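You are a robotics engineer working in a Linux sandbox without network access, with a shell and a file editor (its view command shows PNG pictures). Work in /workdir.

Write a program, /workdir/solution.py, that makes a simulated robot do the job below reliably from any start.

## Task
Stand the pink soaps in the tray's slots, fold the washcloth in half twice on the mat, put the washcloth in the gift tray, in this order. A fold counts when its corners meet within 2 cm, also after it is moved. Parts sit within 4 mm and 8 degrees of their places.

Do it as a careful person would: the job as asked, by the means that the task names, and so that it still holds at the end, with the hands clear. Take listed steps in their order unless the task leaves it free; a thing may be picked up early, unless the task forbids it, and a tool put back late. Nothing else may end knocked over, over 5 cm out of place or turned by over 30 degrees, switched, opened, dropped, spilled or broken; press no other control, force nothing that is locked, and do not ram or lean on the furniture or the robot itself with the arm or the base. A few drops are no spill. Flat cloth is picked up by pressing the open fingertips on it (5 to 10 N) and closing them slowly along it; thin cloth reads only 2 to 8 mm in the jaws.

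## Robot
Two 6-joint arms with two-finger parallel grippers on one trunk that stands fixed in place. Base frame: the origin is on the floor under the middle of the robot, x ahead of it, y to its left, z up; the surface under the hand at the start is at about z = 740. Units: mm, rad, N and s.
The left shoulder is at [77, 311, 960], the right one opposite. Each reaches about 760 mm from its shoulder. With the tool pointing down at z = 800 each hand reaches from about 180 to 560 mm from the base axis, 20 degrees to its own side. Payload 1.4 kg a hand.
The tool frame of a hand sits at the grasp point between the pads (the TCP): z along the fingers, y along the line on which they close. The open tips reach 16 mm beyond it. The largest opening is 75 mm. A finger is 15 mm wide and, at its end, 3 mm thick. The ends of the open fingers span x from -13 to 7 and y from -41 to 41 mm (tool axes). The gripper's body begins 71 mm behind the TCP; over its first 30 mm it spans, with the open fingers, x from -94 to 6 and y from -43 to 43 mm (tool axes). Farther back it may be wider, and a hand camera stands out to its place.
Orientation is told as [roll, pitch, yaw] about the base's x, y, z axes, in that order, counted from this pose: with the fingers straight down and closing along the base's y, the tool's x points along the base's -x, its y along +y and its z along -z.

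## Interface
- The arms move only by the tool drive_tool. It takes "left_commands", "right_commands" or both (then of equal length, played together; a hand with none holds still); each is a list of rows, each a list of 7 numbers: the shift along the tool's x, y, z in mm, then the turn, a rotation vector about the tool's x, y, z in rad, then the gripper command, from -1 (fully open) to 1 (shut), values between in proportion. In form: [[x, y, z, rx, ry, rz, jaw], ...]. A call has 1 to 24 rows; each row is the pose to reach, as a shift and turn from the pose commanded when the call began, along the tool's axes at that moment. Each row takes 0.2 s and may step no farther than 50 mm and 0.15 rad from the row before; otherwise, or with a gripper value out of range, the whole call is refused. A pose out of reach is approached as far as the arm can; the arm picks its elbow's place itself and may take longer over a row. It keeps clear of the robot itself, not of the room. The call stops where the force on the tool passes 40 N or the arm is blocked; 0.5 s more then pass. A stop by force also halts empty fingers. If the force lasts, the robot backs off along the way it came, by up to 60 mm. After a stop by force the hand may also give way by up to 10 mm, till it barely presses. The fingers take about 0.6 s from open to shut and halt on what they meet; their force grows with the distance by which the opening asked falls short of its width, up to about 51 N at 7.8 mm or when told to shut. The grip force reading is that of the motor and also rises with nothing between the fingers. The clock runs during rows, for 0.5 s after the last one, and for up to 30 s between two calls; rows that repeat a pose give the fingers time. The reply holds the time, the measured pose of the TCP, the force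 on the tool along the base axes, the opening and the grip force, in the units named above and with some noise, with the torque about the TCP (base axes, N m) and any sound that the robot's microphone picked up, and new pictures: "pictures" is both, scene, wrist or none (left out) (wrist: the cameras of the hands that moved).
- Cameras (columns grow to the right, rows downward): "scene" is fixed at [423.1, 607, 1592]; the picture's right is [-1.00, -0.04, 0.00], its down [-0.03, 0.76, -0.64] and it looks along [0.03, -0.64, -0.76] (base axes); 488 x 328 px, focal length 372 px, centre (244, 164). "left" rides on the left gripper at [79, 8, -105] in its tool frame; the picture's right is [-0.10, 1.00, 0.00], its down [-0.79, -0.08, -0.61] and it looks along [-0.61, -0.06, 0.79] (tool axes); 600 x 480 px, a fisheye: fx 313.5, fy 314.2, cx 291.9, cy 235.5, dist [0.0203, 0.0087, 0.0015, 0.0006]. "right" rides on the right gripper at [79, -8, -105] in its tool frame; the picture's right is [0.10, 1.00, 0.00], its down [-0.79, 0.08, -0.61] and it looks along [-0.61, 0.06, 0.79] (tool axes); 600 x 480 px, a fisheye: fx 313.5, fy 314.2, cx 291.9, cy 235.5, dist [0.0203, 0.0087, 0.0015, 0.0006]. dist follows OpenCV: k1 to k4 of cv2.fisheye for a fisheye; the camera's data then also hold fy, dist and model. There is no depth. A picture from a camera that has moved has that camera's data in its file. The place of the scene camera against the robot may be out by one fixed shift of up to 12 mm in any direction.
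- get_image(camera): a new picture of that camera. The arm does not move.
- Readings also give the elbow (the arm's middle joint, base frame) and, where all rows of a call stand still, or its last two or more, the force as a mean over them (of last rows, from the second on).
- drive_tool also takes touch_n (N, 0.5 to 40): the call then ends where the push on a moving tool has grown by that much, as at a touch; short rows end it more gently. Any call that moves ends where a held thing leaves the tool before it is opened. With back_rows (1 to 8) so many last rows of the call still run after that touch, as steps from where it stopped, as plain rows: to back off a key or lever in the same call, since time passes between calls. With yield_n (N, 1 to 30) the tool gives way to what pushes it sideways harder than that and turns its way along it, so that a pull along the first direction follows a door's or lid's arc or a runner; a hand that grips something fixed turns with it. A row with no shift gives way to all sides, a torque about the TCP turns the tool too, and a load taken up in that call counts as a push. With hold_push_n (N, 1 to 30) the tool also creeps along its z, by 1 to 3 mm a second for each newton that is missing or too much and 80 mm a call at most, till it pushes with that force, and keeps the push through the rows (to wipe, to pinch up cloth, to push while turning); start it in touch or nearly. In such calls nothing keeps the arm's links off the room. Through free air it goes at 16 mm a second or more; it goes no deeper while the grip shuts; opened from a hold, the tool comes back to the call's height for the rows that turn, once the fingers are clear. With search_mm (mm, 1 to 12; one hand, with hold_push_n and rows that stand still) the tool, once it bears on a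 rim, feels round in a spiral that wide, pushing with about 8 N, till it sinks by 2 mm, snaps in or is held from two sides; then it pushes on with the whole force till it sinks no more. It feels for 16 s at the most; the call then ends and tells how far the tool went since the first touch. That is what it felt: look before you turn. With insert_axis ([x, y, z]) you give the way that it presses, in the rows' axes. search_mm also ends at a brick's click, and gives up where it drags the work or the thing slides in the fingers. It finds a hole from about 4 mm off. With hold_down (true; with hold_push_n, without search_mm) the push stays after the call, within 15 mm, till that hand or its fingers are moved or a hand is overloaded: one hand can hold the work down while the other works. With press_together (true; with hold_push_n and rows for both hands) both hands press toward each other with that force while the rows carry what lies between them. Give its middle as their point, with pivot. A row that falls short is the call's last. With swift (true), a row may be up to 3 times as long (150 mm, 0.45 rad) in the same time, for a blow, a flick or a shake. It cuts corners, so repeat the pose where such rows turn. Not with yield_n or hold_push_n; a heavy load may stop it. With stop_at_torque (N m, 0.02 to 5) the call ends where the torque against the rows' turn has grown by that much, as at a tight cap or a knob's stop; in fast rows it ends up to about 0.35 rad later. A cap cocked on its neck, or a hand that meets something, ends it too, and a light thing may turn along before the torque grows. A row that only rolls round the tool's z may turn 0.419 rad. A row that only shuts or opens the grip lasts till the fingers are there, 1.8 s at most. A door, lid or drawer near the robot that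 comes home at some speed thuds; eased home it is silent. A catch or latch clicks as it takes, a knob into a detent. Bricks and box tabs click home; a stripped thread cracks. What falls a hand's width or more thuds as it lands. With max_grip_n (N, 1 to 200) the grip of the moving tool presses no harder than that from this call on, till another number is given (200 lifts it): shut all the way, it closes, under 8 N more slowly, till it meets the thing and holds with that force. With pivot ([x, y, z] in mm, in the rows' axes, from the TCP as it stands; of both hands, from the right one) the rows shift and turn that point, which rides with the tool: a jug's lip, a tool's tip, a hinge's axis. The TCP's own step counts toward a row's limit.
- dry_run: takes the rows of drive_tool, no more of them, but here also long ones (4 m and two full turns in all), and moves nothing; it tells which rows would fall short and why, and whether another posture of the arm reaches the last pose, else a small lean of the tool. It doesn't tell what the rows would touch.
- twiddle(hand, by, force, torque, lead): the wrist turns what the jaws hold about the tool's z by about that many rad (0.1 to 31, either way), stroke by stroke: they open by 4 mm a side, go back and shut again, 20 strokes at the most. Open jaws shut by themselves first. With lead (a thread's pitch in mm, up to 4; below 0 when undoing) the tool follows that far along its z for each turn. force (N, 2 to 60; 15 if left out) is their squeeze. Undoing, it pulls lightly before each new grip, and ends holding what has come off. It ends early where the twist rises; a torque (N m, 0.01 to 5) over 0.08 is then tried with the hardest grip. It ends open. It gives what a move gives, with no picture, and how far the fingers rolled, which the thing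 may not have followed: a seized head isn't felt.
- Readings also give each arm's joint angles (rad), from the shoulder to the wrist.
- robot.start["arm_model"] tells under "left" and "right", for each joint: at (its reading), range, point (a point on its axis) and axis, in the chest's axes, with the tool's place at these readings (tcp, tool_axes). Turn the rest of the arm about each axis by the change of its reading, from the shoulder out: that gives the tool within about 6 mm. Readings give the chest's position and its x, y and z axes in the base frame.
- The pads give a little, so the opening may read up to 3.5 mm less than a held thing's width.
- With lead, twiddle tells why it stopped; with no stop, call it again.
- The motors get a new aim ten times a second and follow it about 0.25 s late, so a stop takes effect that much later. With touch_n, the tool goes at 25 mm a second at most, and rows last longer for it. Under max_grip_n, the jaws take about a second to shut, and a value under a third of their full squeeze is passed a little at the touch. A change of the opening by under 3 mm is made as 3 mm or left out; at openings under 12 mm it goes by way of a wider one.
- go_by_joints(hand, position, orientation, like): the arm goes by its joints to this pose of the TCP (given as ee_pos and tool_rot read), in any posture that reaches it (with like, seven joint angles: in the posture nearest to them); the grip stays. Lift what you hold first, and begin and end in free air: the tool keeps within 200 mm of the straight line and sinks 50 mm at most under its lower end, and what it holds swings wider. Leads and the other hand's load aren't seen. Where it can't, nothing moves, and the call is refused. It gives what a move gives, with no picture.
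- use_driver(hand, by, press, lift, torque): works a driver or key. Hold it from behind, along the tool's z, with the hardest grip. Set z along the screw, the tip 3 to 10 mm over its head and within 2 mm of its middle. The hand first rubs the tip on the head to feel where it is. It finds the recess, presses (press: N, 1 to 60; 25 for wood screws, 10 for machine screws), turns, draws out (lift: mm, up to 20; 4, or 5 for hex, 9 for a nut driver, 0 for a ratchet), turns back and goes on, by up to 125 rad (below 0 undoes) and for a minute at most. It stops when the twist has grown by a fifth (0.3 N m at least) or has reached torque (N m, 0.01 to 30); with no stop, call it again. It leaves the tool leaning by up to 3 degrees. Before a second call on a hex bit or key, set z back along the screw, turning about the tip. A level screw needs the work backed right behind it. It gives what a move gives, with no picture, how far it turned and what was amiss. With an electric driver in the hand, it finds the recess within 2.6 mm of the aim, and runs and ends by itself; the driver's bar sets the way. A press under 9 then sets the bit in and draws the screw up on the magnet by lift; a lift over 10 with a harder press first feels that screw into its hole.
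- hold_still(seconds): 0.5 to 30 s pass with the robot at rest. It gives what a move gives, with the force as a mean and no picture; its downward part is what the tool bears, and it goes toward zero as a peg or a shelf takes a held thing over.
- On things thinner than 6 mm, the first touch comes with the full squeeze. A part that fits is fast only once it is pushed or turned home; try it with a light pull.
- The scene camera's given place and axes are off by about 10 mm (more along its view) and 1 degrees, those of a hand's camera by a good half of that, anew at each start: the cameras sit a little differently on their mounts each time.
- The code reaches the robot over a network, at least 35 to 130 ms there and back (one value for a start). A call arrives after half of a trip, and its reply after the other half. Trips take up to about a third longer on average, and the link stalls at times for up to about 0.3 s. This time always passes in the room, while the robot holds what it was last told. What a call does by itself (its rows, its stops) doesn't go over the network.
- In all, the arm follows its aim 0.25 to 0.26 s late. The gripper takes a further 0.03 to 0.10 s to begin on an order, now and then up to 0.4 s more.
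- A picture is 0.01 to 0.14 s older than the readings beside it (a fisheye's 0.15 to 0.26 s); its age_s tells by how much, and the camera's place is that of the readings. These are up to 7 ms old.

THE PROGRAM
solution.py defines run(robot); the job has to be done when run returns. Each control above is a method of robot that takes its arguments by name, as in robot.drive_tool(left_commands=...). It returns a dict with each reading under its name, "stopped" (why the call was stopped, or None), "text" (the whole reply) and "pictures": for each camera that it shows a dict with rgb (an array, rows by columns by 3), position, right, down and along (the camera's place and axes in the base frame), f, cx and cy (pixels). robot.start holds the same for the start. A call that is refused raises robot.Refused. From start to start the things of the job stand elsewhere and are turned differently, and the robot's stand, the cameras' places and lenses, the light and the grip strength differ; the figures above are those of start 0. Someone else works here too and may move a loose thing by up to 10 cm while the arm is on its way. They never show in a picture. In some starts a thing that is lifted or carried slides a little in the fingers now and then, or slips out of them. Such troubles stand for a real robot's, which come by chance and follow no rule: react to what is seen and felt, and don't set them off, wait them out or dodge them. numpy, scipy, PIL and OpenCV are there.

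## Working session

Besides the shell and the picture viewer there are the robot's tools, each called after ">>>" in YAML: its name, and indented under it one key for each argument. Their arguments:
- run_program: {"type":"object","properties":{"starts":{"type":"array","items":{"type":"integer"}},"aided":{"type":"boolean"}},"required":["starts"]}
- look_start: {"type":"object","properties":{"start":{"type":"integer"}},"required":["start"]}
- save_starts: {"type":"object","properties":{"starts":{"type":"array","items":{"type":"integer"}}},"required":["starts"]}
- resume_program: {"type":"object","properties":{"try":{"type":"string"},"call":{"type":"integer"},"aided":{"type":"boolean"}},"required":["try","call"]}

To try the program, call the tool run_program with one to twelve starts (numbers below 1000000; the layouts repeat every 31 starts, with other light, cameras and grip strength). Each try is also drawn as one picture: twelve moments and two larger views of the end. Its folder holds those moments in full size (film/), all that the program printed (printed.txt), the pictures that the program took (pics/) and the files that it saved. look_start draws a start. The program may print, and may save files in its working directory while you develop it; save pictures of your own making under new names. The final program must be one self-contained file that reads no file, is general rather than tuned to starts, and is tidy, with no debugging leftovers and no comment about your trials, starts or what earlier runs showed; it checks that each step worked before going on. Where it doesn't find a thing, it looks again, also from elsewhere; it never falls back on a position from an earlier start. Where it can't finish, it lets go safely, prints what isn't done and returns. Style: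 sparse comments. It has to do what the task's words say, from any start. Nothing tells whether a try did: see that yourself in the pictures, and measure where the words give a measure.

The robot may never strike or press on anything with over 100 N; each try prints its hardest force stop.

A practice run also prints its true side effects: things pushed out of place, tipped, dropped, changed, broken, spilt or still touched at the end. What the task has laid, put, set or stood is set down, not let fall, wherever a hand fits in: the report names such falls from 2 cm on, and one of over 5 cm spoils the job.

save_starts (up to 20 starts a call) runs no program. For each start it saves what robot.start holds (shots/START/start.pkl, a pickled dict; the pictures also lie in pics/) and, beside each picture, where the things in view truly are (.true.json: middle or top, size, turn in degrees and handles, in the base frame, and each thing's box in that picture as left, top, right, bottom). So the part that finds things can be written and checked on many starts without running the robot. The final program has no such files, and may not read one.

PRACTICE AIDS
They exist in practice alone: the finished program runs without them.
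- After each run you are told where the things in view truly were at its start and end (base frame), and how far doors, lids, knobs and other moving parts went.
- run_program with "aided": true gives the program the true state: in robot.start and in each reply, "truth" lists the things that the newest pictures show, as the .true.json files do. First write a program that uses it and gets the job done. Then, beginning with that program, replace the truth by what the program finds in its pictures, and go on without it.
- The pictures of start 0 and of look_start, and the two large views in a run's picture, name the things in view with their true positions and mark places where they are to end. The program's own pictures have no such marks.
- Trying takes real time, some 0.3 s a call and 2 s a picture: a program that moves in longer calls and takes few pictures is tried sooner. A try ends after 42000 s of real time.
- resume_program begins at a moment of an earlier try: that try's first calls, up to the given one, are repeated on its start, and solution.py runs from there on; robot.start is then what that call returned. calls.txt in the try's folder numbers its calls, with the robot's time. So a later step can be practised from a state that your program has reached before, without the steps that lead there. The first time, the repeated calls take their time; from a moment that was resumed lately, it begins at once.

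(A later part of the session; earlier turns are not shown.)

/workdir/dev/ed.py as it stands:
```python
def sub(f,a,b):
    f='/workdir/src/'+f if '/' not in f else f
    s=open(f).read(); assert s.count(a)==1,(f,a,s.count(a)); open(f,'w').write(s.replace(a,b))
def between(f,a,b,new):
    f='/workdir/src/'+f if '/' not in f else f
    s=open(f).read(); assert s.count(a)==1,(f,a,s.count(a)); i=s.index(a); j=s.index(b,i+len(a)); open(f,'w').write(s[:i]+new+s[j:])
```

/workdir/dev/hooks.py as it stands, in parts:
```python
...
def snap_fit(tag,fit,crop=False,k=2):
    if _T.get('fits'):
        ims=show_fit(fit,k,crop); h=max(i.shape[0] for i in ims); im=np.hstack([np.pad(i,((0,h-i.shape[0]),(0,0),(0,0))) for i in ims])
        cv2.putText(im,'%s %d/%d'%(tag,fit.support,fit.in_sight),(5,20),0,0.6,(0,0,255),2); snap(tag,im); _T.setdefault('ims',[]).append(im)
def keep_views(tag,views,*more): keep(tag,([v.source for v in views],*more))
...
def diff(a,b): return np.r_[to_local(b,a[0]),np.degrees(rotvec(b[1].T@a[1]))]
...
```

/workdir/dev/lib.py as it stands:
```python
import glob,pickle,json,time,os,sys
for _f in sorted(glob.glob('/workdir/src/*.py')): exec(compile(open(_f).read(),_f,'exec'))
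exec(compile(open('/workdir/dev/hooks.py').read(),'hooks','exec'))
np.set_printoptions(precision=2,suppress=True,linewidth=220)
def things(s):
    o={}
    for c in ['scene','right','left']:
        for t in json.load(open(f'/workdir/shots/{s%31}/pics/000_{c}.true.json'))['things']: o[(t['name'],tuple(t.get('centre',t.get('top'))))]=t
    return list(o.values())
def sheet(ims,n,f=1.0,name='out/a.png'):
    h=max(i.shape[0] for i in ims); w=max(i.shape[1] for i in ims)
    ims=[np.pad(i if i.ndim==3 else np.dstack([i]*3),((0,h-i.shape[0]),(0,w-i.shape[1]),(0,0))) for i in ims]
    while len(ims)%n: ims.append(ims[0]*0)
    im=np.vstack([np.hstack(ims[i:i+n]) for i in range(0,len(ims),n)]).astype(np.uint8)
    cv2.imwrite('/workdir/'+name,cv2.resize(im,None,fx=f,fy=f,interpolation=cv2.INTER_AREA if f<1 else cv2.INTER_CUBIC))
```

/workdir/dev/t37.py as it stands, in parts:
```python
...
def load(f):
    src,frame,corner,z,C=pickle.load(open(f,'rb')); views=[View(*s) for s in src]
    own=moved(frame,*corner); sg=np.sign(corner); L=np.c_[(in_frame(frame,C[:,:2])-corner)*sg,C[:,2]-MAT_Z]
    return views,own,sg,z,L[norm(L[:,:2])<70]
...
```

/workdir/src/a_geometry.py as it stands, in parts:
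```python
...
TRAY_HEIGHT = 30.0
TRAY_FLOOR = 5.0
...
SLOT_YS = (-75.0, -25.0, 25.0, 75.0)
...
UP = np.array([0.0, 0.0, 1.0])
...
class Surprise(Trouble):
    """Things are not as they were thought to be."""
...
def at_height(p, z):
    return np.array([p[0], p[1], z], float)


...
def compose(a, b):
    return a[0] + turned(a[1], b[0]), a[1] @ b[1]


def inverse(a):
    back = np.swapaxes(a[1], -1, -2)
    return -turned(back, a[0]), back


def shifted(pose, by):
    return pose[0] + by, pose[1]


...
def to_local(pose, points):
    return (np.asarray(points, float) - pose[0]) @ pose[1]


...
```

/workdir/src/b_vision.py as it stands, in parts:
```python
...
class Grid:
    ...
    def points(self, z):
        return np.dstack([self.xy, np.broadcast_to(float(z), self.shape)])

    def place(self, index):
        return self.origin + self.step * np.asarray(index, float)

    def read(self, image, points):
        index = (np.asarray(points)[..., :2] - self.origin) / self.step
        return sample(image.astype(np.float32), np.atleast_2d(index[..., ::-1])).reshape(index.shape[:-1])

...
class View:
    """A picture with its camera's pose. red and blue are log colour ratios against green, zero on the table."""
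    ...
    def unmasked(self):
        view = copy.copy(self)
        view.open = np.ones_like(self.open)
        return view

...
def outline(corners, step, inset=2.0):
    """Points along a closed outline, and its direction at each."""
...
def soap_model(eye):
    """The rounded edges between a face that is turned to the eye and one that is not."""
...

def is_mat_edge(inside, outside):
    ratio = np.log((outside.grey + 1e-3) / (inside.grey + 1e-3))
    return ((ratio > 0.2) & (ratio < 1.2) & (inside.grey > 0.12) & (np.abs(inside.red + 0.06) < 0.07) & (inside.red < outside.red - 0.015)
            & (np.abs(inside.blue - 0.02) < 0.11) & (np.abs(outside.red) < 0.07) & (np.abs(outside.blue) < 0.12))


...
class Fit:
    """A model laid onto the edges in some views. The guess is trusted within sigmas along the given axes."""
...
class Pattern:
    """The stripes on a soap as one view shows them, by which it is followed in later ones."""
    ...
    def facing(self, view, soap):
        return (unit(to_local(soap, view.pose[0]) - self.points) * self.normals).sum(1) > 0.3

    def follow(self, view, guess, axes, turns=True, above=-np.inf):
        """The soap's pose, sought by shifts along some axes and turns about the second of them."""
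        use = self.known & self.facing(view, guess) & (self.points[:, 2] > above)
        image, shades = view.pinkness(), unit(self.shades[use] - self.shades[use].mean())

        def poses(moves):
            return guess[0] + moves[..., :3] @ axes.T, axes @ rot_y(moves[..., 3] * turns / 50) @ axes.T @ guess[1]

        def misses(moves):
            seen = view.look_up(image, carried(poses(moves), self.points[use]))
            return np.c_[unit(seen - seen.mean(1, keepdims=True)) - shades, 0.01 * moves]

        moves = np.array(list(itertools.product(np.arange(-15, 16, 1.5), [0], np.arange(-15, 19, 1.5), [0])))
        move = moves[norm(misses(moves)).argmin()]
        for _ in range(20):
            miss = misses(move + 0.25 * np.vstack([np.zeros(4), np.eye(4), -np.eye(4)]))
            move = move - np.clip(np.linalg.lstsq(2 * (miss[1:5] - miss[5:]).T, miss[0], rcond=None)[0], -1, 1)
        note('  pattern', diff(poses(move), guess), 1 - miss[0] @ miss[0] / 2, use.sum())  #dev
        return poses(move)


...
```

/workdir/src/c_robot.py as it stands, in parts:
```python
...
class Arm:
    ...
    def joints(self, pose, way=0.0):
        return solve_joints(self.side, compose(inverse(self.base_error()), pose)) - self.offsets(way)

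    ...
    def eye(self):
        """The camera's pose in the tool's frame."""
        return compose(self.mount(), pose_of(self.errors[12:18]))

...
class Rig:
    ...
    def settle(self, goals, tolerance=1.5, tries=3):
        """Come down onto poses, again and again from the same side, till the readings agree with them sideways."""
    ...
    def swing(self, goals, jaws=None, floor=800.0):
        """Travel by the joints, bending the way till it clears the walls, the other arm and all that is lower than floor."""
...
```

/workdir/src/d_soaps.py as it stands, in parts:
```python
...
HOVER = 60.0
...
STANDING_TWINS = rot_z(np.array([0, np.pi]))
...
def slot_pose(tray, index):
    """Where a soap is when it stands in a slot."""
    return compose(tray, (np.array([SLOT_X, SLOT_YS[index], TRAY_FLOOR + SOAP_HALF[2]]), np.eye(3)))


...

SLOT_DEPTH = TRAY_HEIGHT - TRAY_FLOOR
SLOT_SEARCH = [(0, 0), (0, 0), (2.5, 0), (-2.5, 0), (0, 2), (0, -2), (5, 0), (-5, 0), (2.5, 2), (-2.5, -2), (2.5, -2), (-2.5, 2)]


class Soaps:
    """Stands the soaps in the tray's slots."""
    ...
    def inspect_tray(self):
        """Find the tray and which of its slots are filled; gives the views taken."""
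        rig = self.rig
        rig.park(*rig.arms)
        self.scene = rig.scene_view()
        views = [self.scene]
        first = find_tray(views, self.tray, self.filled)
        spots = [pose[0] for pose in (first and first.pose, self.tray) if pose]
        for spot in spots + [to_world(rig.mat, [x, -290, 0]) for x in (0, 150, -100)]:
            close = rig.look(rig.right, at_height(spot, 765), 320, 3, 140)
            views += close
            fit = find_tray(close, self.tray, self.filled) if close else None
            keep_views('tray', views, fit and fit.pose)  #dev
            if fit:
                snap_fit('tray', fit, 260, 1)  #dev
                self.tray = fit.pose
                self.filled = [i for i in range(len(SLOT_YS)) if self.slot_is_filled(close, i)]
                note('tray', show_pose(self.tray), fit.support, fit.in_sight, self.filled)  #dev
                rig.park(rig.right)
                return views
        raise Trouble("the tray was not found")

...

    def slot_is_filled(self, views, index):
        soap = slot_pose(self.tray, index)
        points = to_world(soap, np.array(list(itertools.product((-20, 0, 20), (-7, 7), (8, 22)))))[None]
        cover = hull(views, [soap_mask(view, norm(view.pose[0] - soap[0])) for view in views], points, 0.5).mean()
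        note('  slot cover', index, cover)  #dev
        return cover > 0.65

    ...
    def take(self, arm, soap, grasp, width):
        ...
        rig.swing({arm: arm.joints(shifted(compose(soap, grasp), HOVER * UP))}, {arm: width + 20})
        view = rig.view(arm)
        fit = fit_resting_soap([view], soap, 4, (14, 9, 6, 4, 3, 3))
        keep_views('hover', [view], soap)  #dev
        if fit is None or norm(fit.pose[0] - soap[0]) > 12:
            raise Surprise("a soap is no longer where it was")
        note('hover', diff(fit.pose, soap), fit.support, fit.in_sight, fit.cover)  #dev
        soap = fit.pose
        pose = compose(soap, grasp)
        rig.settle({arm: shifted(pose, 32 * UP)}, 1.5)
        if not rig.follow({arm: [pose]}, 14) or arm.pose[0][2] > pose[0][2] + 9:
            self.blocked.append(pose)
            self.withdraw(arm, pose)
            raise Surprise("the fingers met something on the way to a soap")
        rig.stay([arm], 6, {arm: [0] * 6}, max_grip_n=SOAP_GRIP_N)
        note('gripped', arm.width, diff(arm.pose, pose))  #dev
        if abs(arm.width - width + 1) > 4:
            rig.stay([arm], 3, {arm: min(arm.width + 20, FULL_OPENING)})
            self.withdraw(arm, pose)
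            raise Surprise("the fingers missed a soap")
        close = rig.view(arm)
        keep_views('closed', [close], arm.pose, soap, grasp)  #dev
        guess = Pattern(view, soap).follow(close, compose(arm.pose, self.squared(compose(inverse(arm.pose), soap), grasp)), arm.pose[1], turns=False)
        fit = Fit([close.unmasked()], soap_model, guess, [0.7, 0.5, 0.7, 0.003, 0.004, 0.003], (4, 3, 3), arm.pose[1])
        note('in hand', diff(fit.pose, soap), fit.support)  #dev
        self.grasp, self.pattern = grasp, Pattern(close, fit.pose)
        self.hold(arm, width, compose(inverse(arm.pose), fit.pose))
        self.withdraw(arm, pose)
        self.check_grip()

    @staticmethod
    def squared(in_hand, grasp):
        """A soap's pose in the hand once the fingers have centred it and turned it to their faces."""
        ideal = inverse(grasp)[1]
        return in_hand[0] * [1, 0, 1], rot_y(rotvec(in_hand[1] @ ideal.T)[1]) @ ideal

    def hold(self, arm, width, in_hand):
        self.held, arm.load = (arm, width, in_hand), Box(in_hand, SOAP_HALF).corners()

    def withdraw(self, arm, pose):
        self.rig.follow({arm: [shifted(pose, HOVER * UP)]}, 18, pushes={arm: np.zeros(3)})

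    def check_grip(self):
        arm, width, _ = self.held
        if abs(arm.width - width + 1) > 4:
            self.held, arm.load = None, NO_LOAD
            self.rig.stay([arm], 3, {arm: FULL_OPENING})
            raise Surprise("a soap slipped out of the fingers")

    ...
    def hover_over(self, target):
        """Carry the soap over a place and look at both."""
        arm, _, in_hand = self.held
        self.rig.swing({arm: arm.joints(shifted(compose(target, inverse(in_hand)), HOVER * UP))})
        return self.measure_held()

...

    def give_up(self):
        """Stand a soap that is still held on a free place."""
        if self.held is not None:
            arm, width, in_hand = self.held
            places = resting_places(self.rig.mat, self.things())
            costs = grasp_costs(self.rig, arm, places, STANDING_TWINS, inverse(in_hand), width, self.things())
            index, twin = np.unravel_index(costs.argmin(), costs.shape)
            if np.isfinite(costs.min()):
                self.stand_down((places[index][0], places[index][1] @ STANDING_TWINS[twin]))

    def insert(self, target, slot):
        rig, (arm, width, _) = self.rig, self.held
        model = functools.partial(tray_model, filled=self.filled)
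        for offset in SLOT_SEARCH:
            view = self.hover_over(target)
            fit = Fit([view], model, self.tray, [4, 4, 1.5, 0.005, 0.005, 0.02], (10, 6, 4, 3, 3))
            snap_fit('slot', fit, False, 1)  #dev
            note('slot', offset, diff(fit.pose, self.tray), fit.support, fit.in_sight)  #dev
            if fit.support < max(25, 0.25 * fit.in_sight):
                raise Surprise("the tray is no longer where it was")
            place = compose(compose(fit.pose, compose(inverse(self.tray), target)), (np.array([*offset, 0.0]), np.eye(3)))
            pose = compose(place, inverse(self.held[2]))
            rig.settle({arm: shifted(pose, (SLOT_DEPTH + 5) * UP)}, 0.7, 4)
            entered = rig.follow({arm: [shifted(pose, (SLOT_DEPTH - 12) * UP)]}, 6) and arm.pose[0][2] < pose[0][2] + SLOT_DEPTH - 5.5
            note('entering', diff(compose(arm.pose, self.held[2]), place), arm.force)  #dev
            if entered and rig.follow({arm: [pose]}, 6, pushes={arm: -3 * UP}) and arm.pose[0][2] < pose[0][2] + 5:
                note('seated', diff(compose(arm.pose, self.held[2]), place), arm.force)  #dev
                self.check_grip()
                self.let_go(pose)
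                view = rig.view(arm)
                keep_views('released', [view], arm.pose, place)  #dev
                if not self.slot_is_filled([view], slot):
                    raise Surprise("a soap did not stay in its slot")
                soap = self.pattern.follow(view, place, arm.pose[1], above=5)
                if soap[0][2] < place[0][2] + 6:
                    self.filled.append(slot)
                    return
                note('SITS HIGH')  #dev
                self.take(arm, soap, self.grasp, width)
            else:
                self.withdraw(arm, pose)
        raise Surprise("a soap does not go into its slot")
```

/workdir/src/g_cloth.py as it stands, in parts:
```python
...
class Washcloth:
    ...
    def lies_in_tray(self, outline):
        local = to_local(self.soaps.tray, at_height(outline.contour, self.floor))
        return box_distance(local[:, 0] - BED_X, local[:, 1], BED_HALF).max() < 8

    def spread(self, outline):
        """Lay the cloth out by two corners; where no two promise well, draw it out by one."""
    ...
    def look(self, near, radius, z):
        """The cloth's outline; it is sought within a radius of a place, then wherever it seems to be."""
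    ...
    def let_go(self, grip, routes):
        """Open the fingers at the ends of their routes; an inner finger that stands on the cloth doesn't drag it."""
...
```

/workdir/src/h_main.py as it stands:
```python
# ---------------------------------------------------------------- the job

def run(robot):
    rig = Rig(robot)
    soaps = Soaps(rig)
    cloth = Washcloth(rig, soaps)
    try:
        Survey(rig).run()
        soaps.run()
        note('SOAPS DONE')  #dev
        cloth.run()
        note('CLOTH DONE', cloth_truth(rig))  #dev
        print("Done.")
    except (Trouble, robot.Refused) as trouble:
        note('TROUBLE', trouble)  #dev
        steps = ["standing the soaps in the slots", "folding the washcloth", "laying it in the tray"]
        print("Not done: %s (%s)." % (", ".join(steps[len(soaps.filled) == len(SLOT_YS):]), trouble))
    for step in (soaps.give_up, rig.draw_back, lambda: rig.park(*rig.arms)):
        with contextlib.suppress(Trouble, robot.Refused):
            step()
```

View /workdir/out/a.png

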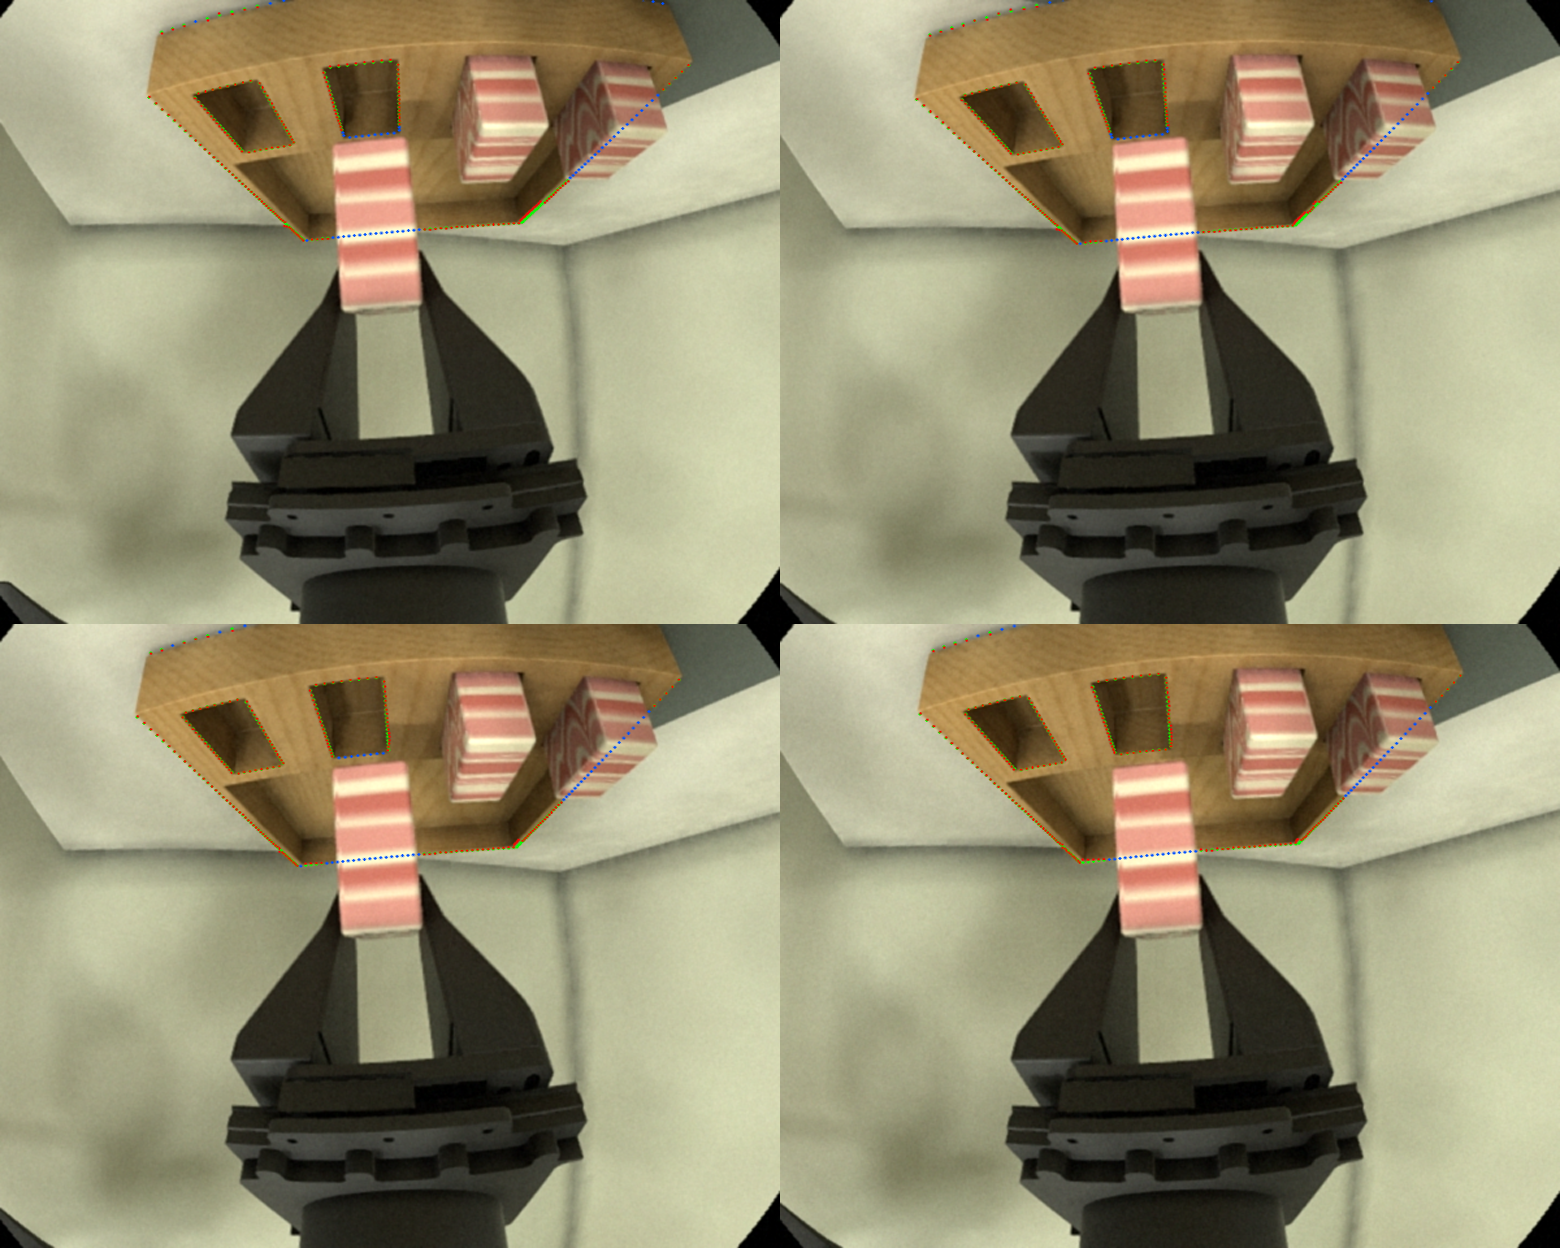

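```bash
cd /workdir && cat > dev/t55.py <<'E'
# seating checks on all saved 'released' views
import sys; exec(open('/workdir/dev/lib.py').read()); import re
note=lambda *a:None
def upper_soap(eye):
    return [(p[k],a[k],o[k],t) for p,a,o,t in soap_model(eye) if (k:=p[:,2]>3).any()]
rows=[]; ims=[]
for run in sorted(glob.glob('/workdir/runs/05[1-9]*')+glob.glob('/workdir/runs/06*')):
    last={}
    for f in sorted(glob.glob(run+'/k*.pkl')):
        k,tag=re.search(r'k(\d+)_(\w+)',f.split('/')[-1]).groups()
        if tag not in('hover','closed','over','released'): continue
        last[tag]=pickle.load(open(f,'rb'))
        if tag!='released': continue
        hv=View(*last['hover'][0][0]); (cv,),hand,soap,grasp=last['closed']; cv=View(*cv)
        guess=Pattern(hv,soap).follow(cv,compose(hand,Soaps.squared(compose(inverse(hand),soap),grasp)),hand[1],turns=False)
        fit=Fit([cv.unmasked()],soap_model,guess,[0.7,0.5,0.7,0.003,0.004,0.003],(4,3,3),hand[1]); pat=Pattern(cv,fit.pose)
        (v,),hand,place=last['released']; v=View(*v); tray=last['over'][3]
        L=to_local(tray,place[0]); slot=int(np.argmin(np.abs(np.array(SLOT_YS)-L[1])))
        tf=Fit([v],functools.partial(tray_model,filled=[slot]),tray,[4,4,1.5,0.005,0.005,0.02],(10,6,4,3,3))
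        home=slot_pose(tf.pose,slot); home=home[0],home[1]@STANDING_TWINS[int(home[1][:,0]@place[1][:,0]<0)]
        p=pat.follow(v,home,hand[1],above=5)
        sf=Fit([v],upper_soap,home,[1,0.7,8,0.02,0.03,0.02],(10,7,4,3,3),home[1])
        print(os.path.basename(run),k,'lean%3.0f'%np.degrees(np.arccos(-hand[1][2,2])),'tray',tf.support,tf.in_sight,tf.spread[:3].round(1),'pat',diff(p,home)[:5].round(1),'sil',diff(sf.pose,home)[:5].round(1),sf.support,sf.in_sight,'%.1f'%sf.spread[2])
E
python3 dev/t55.py | sed 's/  */ /g; s/\[ /[/g' | cut -c1-140
```

```text
051_start1 043 lean 41 tray 55 92 [1.4 3.9 1. ] pat [-0.7 -0.9 -1.2 -3.4 0.1] sil [-0.7 -0.1 -0. 0.1 -0.6] 29 127 0.4
051_start1 052 lean 23 tray 86 196 [0.3 0.2 0.5] pat [-4.7 0.7 -3.1 -2.1 0.1] sil [-4.1 0.1 -1.1 -0.1 -1.6] 72 127 0.3
051_start1 071 lean 51 tray 100 301 [0.3 0.7 0.2] pat [-4.5 -3.3 -4.4 0. -1.6] sil [-2. -3.1 -3.8 1.5 0.2] 90 143 0.3
051_start1 078 lean 34 tray 66 293 [0.2 0.4 0.6] pat [6.5 0.2 2.6 0. -0.1] sil [2.8 0.1 3.5 -0.1 3. ] 89 143 0.6
051_start29 011 lean 5 tray 117 144 [0.2 0.2 0.4] pat [-1.2 -0.8 0.4 -0.5 0. ] sil [-1.1 -0.7 0.5 0.2 -0.5] 107 127 0.4
051_start29 018 lean 24 tray 132 218 [0.2 0.2 0.5] pat [-0. 0.6 -1.1 0. 0.9] sil [0.4 0.3 0. -0.3 0.6] 83 127 0.8
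051_start29 025 lean 30 tray 82 204 [0.2 0.2 0.4] pat [-0.5 0. 1.9 0. 0.4] sil [-0.1 0.1 0.5 -0.4 -0.2] 89 127 0.7
051_start29 034 lean 30 tray 84 257 [0.2 0.2 0.4] pat [-0.2 0. 2.4 0. -0.3] sil [-0.1 -0. 1.4 -0.5 -0.3] 90 127 0.6
051_start3 008 lean 30 tray 292 330 [0.1 0.2 0.2] pat [1.4 -0.9 -2.2 -0. -1.1] sil [-0.6 -0.7 0. 0. -0.1] 123 143 0.4
051_start3 017 lean 11 tray 193 256 [0.2 0.1 0.4] pat [1.8 -1.8 -2.6 0. -4. ] sil [-0.3 -0.1 -0.4 -0.3 -0.5] 108 143 0.7
051_start3 025 lean 50 tray 168 306 [0.2 0.4 0.1] pat [-1.1 0.7 1.7 0. -1.1] sil [-1.2 0.7 2.2 -0.4 0.2] 128 143 0.3
051_start3 036 lean 1 tray 93 274 [0.2 0.2 0.4] pat [-0.6 -1. 1.4 -0. -0.1] sil [-0. -0.8 0.3 0.4 0.1] 122 143 0.6
051_start5 008 lean 41 tray 229 237 [0.2 0.2 0.2] pat [-0.3 -1. -0.2 0. 1.4] sil [0.2 -0.6 -1.2 0.2 1. ] 62 102 0.6
051_start5 015 lean 21 tray 172 249 [0.2 0.2 0.2] pat [-1.1 -0.2 1.5 0. -0.8] sil [-0.1 -0.4 -0.1 0.1 0.1] 85 102 0.8
051_start5 022 lean 5 tray 206 325 [0.1 0.1 0.2] pat [-0.7 -0.7 -0.2 -0.9 -0. ] sil [-0.9 -0.6 0.3 0.1 -0.1] 113 127 0.4
051_start5 029 lean 2 tray 131 317 [0.2 0.2 0.3] pat [-1.3 -1.5 1.6 -0.8 0. ] sil [-1.4 -0.7 0.5 0.2 -0.5] 111 127 0.5
053_start11 008 lean 50 tray 79 97 [0.5 0.3 0.4] pat [-0.4 2.6 0.7 3.9 -0. ] sil [-0.2 0.6 0.5 -0.5 -0.2] 54 127 0.2
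053_start11 012 lean 56 tray 69 149 [0.8 0.2 0.5] pat [-1.4 -2.2 1.9 -0.3 -0. ] sil [-1.1 -0.7 2.8 0.4 -3.6] 29 127 0.2
053_start11 023 lean 24 tray 154 283 [0.1 0.1 0.2] pat [-0.4 -0. -1. -1.4 0. ] sil [-0.2 -0.3 0. 0.3 -0.8] 83 127 0.3
053_start11 027 lean 40 tray 27 227 [0.4 0.8 0.7] pat [0.3 -0.8 -1.2 0. 0.6] sil [0.3 -0.5 -1.6 0.7 0.4] 52 102 0.7
053_start12 011 lean 25 tray 98 118 [0.2 0.2 0.4] pat [-0.1 0.5 -1.1 0.8 0. ] sil [0. -0.4 -0.2 0.3 -0.4] 91 127 0.3
053_start12 018 lean 19 tray 177 244 [0.2 0.2 0.3] pat [-0.9 -0.7 0.7 0. -0.3] sil [-0.4 -0.7 0.9 0.1 0.2] 93 143 0.8
053_start12 034 lean 9 tray 113 251 [0.3 0.2 0.3] pat [0. -0.4 0.8 -0. -1. ] sil [-0. -0.5 0.4 0.1 0.6] 122 143 0.5
053_start12 041 lean 19 tray 45 240 [0.4 0.5 0.5] pat [-1.5 -1.3 0.9 -0. -0.6] sil [-1. -1. 0.4 0.4 0.2] 94 143 0.6
053_start6 008 lean 45 tray 73 94 [0.7 0.4 0.6] pat [0.1 1.5 0.4 1.3 -0. ] sil [0.1 0.4 0.6 -0.2 0.1] 60 127 0.2
053_start6 015 lean 36 tray 101 176 [0.3 0.1 0.3] pat [-0. 0.3 -0.2 1. -0. ] sil [0.2 0. 2.1 -0.1 -0.9] 56 127 0.4
053_start6 022 lean 20 tray 132 274 [0.2 0.1 0.2] pat [-0.7 -0.1 -1.5 -2.3 0. ] sil [-0.4 -0.3 -0. 0. -0.1] 78 127 0.4
053_start6 029 lean 14 tray 66 245 [0.2 0.3 0.4] pat [1.5 1. 0.4 0. -1. ] sil [0.4 0.8 0.7 -0.5 -0.2] 104 143 0.5
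053_start9 008 lean 41 tray 217 224 [0.2 0.2 0.3] pat [-0.6 -0.2 1.4 -0. 0.2] sil [-0.1 -0. 0.6 0.3 0.4] 90 143 0.5
053_start9 023 lean 37 tray 164 234 [0.2 0.2 0.2] pat [0.1 -0.5 -0.2 -0. -0.1] sil [-0.5 -0.6 0.6 0.2 0.2] 90 143 0.6
053_start9 034 lean 32 tray 105 238 [0.4 0.3 0.3] pat [-2.6 0.5 2.4 -0. -0.6] sil [-1.2 0.5 0.4 -0.4 -0.1] 93 143 0.6
053_start9 041 lean 39 tray 47 227 [0.7 0.4 0.4] pat [-1.1 0.8 0.9 -0. -2.3] sil [-1.8 0.2 1.8 -0.3 -0.7] 93 143 0.5
054_start21 008 lean 11 tray 225 240 [0.2 0.2 0.3] pat [0.1 -0.2 -2.7 -0. 0.5] sil [-1. -0.5 0.4 0.5 -0.2] 118 143 0.5
054_start21 012 lean 21 tray 172 241 [0.2 0.2 0.2] pat [2. 0.5 -4.6 -0. 0.3] sil [-0.9 0.5 0.2 -0.6 0.4] 89 143 0.7
054_start21 016 lean 26 tray 134 239 [0.3 0.2 0.3] pat [-1.8 -0.6 1.6 -0. 1.4] sil [-1.1 -0. 0.9 -0.1 -0.1] 92 143 0.6
054_start21 020 lean 51 tray 42 210 [0.5 0.4 0.5] pat [6.1 7.9 -6.6 0. 2.4] sil [0.4 0.4 0.3 -0.2 0.2] 109 135 0.3
054_start22 008 lean 9 tray 232 246 [0.2 0.2 0.4] pat [0.5 0.3 1.2 0. -0.5] sil [1.2 0.8 -0.3 -0.6 2. ] 77 102 1.0
054_start22 012 lean 20 tray 184 245 [0.2 0.2 0.3] pat [0.6 0. 0.6 0. -0.8] sil [0.4 0.4 0.6 -0.9 1.9] 76 102 0.8
054_start22 016 lean 31 tray 95 242 [0.3 0.3 0.3] pat [1.9 -1.5 2.5 -0.4 -0. ] sil [1.3 -1. 3. 0.7 1.4] 82 127 0.3
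054_start22 023 lean 8 tray 54 246 [0.2 0.2 0.4] pat [1.8 -0.9 4.6 -0. -1. ] sil [1.8 -0.2 4. 1. 1.7] 68 102 1.2
054_start4 010 lean 33 tray 224 234 [0.2 0.2 0.3] pat [-1.6 -0.4 1.4 0. 1.2] sil [-0.1 0.3 0.5 -0.2 -0.3] 75 102 0.6
054_start4 014 lean 37 tray 159 238 [0.2 0.3 0.2] pat [-2.7 -1.3 2.6 -0. 0. ] sil [-0.9 -0.5 0.9 0.5 0.5] 126 143 0.3
054_start4 022 lean 38 tray 92 236 [0.3 0.5 0.3] pat [-0.9 -1.1 1.4 -0. 0.1] sil [-0.2 -0.5 0.2 0.5 0.9] 124 143 0.4
054_start4 029 lean 35 tray 29 228 [0.5 0.5 0.5] pat [1.7 -0.7 -1.2 0. 1.4] sil [1.1 -0.3 -0.5 0.5 0.7] 116 143 0.4
054_start8 008 lean 26 tray 216 232 [0.2 0.2 0.3] pat [2.3 -0.6 -1.1 0. -0.9] sil [-0.6 -0.7 1.9 0.1 0. ] 111 143 0.4
054_start8 012 lean 26 tray 145 243 [0.2 0.3 0.2] pat [1.5 -1.7 -1.5 0. -0.2] sil [-1.5 -1. 2. 0.8 -0.6] 108 143 0.4
054_start8 016 lean 25 tray 93 242 [0.3 0.4 0.3] pat [-0.7 -2.1 1.4 -0. -0. ] sil [-0.7 -1.8 0.3 1.5 -0.3] 107 143 0.4
054_start8 023 lean 1 tray 57 254 [0.3 0.2 0.4] pat [2.5 -2.4 -6.3 -0. 0.8] sil [1.3 -1.9 -3.1 1.8 0.8] 115 143 0.5
057_start1 008 lean 39 tray 79 106 [0.4 0.2 0.5] pat [-0.8 -0.2 1.3 0.3 -0. ] sil [-1.2 -0.1 0.5 -0.1 -0.3] 62 127 0.3
057_start1 015 lean 52 tray 218 292 [0.1 0.3 0.1] pat [0.5 -0.5 -1.2 -0. -0.6] sil [-0.7 -0.7 0.4 -0.1 -0.5] 105 143 0.3
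057_start1 019 lean 46 tray 161 287 [0.1 0.4 0.1] pat [-0.5 -0.1 -0.3 -0. 0.1] sil [-1. -0.2 0.7 -0.3 -0.2] 109 143 0.3
057_start1 023 lean 35 tray 121 291 [0.1 0.3 0.2] pat [6.4 -1.2 -6.9 -0. 3.1] sil [0.7 -0.6 2.5 -0.5 0.3] 117 143 0.4
057_start23 008 lean 42 tray 200 208 [0.2 0.2 0.3] pat [0.8 0.1 -0.6 0. 0.8] sil [-0.4 -0.1 0.5 0.1 0.6] 87 143 0.4
057_start23 013 lean 35 tray 76 94 [0.2 0.6 0.6] pat [0.4 0.8 -0.5 0.5 -0. ] sil [0.6 0. 0.1 0.2 0.1] 114 127 0.2
057_start23 020 lean 20 tray 104 242 [0.2 0.3 0.3] pat [-0.6 -0.3 0.3 -0. 0.1] sil [-0.3 -0.1 1. 0.2 -0.2] 92 143 0.6
057_start23 027 lean 10 tray 74 248 [0.3 0.3 0.3] pat [-1. 0.2 0.3 0. 0.3] sil [-1. 0.2 0.6 -0.1 0.3] 95 143 0.5
057_start25 008 lean 20 tray 235 242 [0.2 0.2 0.3] pat [-1.8 -1. 1.6 0. 0.8] sil [-0.6 -0.8 0.4 0.1 0.1] 95 143 0.8
057_start25 012 lean 37 tray 174 245 [0.3 0.2 0.2] pat [0.7 -0.5 -1.9 0. 1.8] sil [0.4 -0.6 0.7 -0.2 0.6] 83 143 0.6
057_start25 019 lean 19 tray 135 252 [0.3 0.2 0.2] pat [-0.1 0.1 -1. 0. -0.7] sil [-1.1 0.6 1. -0.3 -0.3] 91 143 0.8
057_start25 026 lean 15 tray 81 247 [0.3 0.3 0.4] pat [2.3 -0.4 3.1 -0. -0.3] sil [2.5 -0.1 1.3 -0.2 0.9] 95 143 0.7
057_start3 008 lean 34 tray 292 328 [0.1 0.2 0.2] pat [-0.1 -0.5 -2.6 0. 1.9] sil [-0.9 -0.3 0.2 0.2 -0.3] 123 143 0.4
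057_start3 015 lean 1 tray 189 237 [0.1 0.1 0.3] pat [-0.8 0. 0.1 -0. -1. ] sil [-0.7 -0.3 -0.3 -0.1 -0.1] 119 143 0.5
057_start3 022 lean 48 tray 162 331 [0.1 0.3 0.1] pat [-0.3 1.1 1.6 -0. -0.9] sil [-0.6 0.8 1.9 -0.2 0. ] 127 143 0.3
057_start3 026 lean 61 tray 147 301 [0.2 0.4 0.1] pat [-8.3 -2. 4.3 0.1 11.8] sil [-0.2 1.7 12.8 -2.3 -3.7] 50 143 0.4
057_start3 030 lean 48 tray 141 304 [0.2 0.4 0.2] pat [2.5 -1. 1.8 -0. 0.3] sil [1.5 0.2 2.7 0.2 0.1] 124 143 0.3
057_start7 009 lean 30 tray 203 233 [0.2 0.2 0.3] pat [-1.1 0.5 3.4 -0. -2.3] sil [1.4 0.5 0.2 -0.3 2. ] 116 143 0.4
057_start7 015 lean 32 tray 205 233 [0.2 0.2 0.4] pat [5.1 6.8 22.6 -0. -1.6] sil [-0.1 0.4 -0.3 -0.1 -0. ] 1 143 8.0
057_start7 021 lean 20 tray 121 191 [0.2 0.1 0.3] pat [-1. 0.6 -3.2 -2.3 -0. ] sil [-0.7 -0.2 -0.4 0.1 -0.2] 82 127 0.3
057_start7 025 lean 34 tray 97 235 [0.4 0.1 0.3] pat [0.5 -0.2 -0.1 0.8 -0. ] sil [0.6 0.1 -0.2 -0.1 0.1] 85 127 0.2
057_start7 032 lean 17 tray 53 237 [0.3 0.3 0.4] pat [1.1 0.4 1.2 0. -1. ] sil [0.8 0.7 0.1 -0.5 -0.2] 108 143 0.5
057_start9 008 lean 41 tray 218 226 [0.2 0.2 0.3] pat [-0.2 -0.4 0.1 0. 0.3] sil [-0.6 -0.4 0.4 0.4 0.3] 88 143 0.5
057_start9 015 lean 37 tray 168 240 [0.3 0.2 0.2] pat [0.1 -0.4 -0.5 -0. 0.4] sil [-0.6 -0.6 0.5 0.3 -0.1] 92 143 0.5
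057_start9 022 lean 31 tray 111 240 [0.3 0.3 0.2] pat [0.7 -0.2 -3.2 -0. 2.9] sil [-0.4 -0.4 0.6 0.2 -0.4] 92 143 0.5
057_start9 030 lean 31 tray 46 230 [0.4 0.4 0.4] pat [3.6 0.6 -2. -0. 3.1] sil [1.7 0.4 1.1 -0.7 1.4] 95 143 0.5
```

```bash
cd /workdir && cp -r src old/src_0112 && python3 - <<'E'
exec(open('dev/ed.py').read())
sub('b_vision.py','''def is_mat_edge(inside''','''def soap_top_model(eye):
    """The edges of a soap that show when it stands in a slot."""
    return [(points[high], along[high], out[high], test) for points, along, out, test in soap_model(eye) if (high := points[:, 2] > 3).any()]


def is_mat_edge(inside''')
sub('b_vision.py','def follow(self, view, guess, axes, turns=True, above=-np.inf):','def follow(self, view, guess, axes, turns=True):')
sub('b_vision.py','use = self.known & self.facing(view, guess) & (self.points[:, 2] > above)','use = self.known & self.facing(view, guess)')
sub('d_soaps.py','''self.filled = [i for i in range(len(SLOT_YS)) if self.slot_is_filled(close, i)]''','''self.filled = [i for i in range(len(SLOT_YS)) if self.slot_is_covered(close, i) and (i in self.filled or self.rise(close, i) < SEATED)]''')
sub('d_soaps.py','''    def slot_is_filled(self, views, index):''','''    def refit_tray(self, views, filled):
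        return Fit(views, functools.partial(tray_model, filled=filled), self.tray, [4, 4, 1.5, 0.005, 0.005, 0.02], (10, 6, 4, 3, 3))

    def rise(self, views, slot):
        """How much too high the soap in a slot stands; the slot's depth if it doesn't show in it."""
        home = slot_pose(self.refit_tray(views, self.filled + [slot]).pose, slot)
        fit = Fit(views, soap_top_model, home, [1, 0.7, 8, 0.02, 0.03, 0.02], (10, 7, 4, 3, 3), home[1])
        note('  rise', slot, diff(fit.pose, home), fit.support)  #dev
        return fit.pose[0][2] - home[0][2] if fit.support >= 22 else SLOT_DEPTH

    def slot_is_covered(self, views, index):''')
sub('d_soaps.py','''SLOT_DEPTH = TRAY_HEIGHT - TRAY_FLOOR
''','''SLOT_DEPTH = TRAY_HEIGHT - TRAY_FLOOR
# A soap stands either on its slot's floor or, wedged, well over this height above it.
SEATED = 5.5
''')
sub('d_soaps.py','''        pose = compose(soap, grasp)
        rig.settle({arm: shifted(pose, 32 * UP)}, 1.5)
        if not''','''        pose = compose(soap, grasp)
        self.grip(arm, pose, width)
        close = rig.view(arm)
@@@
        rig.settle({arm: shifted(pose, 32 * UP)}, 1.5)
        if not''')
s=open('src/d_soaps.py').read()
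i=s.index('@@@\n'); j=s.index('        close = rig.view(arm)\n',i)
body=s[i+4:j]; s=s[:i]+s[j+len('        close = rig.view(arm)\n'):]
s=s.replace('''    @staticmethod
    def squared''','''    def grip(self, arm, pose, width):
        rig = self.rig
'''+body+'''
    @staticmethod
    def squared''')
open('src/d_soaps.py','w').write(s)
sub('d_soaps.py','def give_up(self):','def stand_aside(self):')
sub('h_main.py','soaps.give_up','soaps.stand_aside')
between('d_soaps.py','    def insert(self, target, slot):','raise Surprise("a soap does not go into its slot")','''    def insert(self, target, slot):
        rig, (arm, width, _) = self.rig, self.held
        for offset in SLOT_SEARCH:
            fit = self.refit_tray([self.hover_over(target)], self.filled)
            snap_fit('slot', fit, False, 1)  #dev
            note('slot', offset, diff(fit.pose, self.tray), fit.support, fit.in_sight)  #dev
            if fit.support < max(25, 0.25 * fit.in_sight):
                raise Surprise("the tray is no longer where it was")
            place = compose(compose(fit.pose, compose(inverse(self.tray), target)), (np.array([*offset, 0.0]), np.eye(3)))
            in_hand = self.held[2]
            pose = compose(place, inverse(in_hand))
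            if not self.lower_into_slot(arm, pose):
                self.withdraw(arm, pose)
                continue
            self.check_grip()
            self.let_go(pose)
            view = rig.view(arm)
            keep_views('released', [view], arm.pose, place)  #dev
            rise = self.rise([view], slot)
            if rise >= SEATED:
                rise = min(rise, self.rise(rig.look(arm, place[0], 230, 2), slot))
            if rise < SEATED:
                self.filled.append(slot)
                return
            note('SITS HIGH')  #dev
            pose = shifted(pose, rise * UP)
            rig.swing({arm: arm.joints(shifted(pose, HOVER * UP))}, {arm: width + 20})
            self.grip(arm, pose, width)
            self.hold(arm, width, in_hand)
            self.withdraw(arm, pose)
            break
        self.stand_aside()
        ''')
s=open('src/d_soaps.py').read()
s=s.rstrip()+'''

    def lower_into_slot(self, arm, pose):
        """Whether the soap gets past the slot's rim and down to its floor."""
        rig = self.rig
        rig.settle({arm: shifted(pose, (SLOT_DEPTH + 5) * UP)}, 0.7, 4)
        entered = rig.follow({arm: [shifted(pose, (SLOT_DEPTH - 12) * UP)]}, 6) and arm.pose[0][2] < pose[0][2] + SLOT_DEPTH - 5.5
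        note('entering', arm.pose[0] - pose[0], arm.force)  #dev
        if entered: entered = rig.follow({arm: [pose]}, 6, pushes={arm: -3 * UP}); note('seated', arm.pose[0] - pose[0], arm.force); return entered and arm.pose[0][2] < pose[0][2] + 5  #dev
        return entered and rig.follow({arm: [pose]}, 6, pushes={arm: -3 * UP}) and arm.pose[0][2] < pose[0][2] + 5


'''
open('src/d_soaps.py','w').write(s)
sub('g_cloth.py','local = to_local(self.soaps.tray, at_height(outline.contour, self.floor))','local = to_local(self.soaps.tray, np.insert(outline.contour, 2, self.floor, axis=1))')
E
sed -n '/def take(/,/def squared/p' src/d_soaps.py; python3 dev/build.py dev; cat > dev/t56.py <<'E'
# rise and cover in all saved tray inspections with filled slots
import sys; exec(open('/workdir/dev/lib.py').read()); import re
note=lambda *a:None
for run in sorted(glob.glob('/workdir/runs/05[4-9]*')):
    for f in sorted(glob.glob(run+'/k*_tray.pkl'))[-1:]:
        vs,tray=pickle.load(open(f,'rb')); vs=[View(*v) for v in vs[-3:]]
        s=Soaps(None); s.tray=tray; s.filled=[i for i in range(4) if s.slot_is_covered(vs,i)]
        print(os.path.basename(run),s.filled,np.array([s.rise(vs,i) for i in range(4)]).round(1))
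E
python3 dev/t56.py
```

```text
    def take(self, arm, soap, grasp, width):
        rig = self.rig
        rig.park(rig.other(arm))
        rig.swing({arm: arm.joints(shifted(compose(soap, grasp), HOVER * UP))}, {arm: width + 20})
        view = rig.view(arm)
        fit = fit_resting_soap([view], soap, 4, (14, 9, 6, 4, 3, 3))
        keep_views('hover', [view], soap)  #dev
        if fit is None or norm(fit.pose[0] - soap[0]) > 12:
            raise Surprise("a soap is no longer where it was")
        note('hover', diff(fit.pose, soap), fit.support, fit.in_sight, fit.cover)  #dev
        soap = fit.pose
        pose = compose(soap, grasp)
        self.grip(arm, pose, width)
        close = rig.view(arm)
        keep_views('closed', [close], arm.pose, soap, grasp)  #dev
        guess = Pattern(view, soap).follow(close, compose(arm.pose, self.squared(compose(inverse(arm.pose), soap), grasp)), arm.pose[1], turns=False)
        fit = Fit([close.unmasked()], soap_model, guess, [0.7, 0.5, 0.7, 0.003, 0.004, 0.003], (4, 3, 3), arm.pose[1])
        note('in hand', diff(fit.pose, soap), fit.support)  #dev
        self.grasp, self.pattern = grasp, Pattern(close, fit.pose)
        self.hold(arm, width, compose(inverse(arm.pose), fit.pose))
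        self.withdraw(arm, pose)
        self.check_grip()

    def grip(self, arm, pose, width):
        rig = self.rig
        rig.settle({arm: shifted(pose, 32 * UP)}, 1.5)
        if not rig.follow({arm: [pose]}, 14) or arm.pose[0][2] > pose[0][2] + 9:
            self.blocked.append(pose)
            self.withdraw(arm, pose)
            raise Surprise("the fingers met something on the way to a soap")
        rig.stay([arm], 6, {arm: [0] * 6}, max_grip_n=SOAP_GRIP_N)
        note('gripped', arm.width, diff(arm.pose, pose))  #dev
        if abs(arm.width - width + 1) > 4:
            rig.stay([arm], 3, {arm: min(arm.width + 20, FULL_OPENING)})
            self.withdraw(arm, pose)
            raise Surprise("the fingers missed a soap")

    @staticmethod
    def squared(in_hand, grasp):
054_start21 [0, 1, 2, 3] [ 1.1  0.9  0.5 -0.9]
054_start22 [0, 1, 2, 3] [-2.3 -1.4 -1.4  1.1]
054_start4 [0, 1, 2, 3] [0.8 0.5 3.  3.1]
054_start8 [0, 1, 2, 3] [ 3.4 -0.1  1.6  0.1]
055_start21 [0, 1, 2, 3] [3.6 2.9 2.2 0.8]
057_start1 [0, 1, 2, 3] [0.7 0.8 1.6 1.4]
057_start23 [0, 1, 2, 3] [1.6 2.2 1.8 0.4]
057_start25 [0, 1, 2, 3] [2.6 3.3 3.  0.1]
057_start3 [0, 1, 2, 3] [-1.9 -2.7  7.8  3.1]
057_start7 [0, 1, 2, 3] [ 3.8 -0.8  3.2  3. ]
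057_start9 [0, 1, 2, 3] [ 0.1  0.3 -0.4 -0.8]
```

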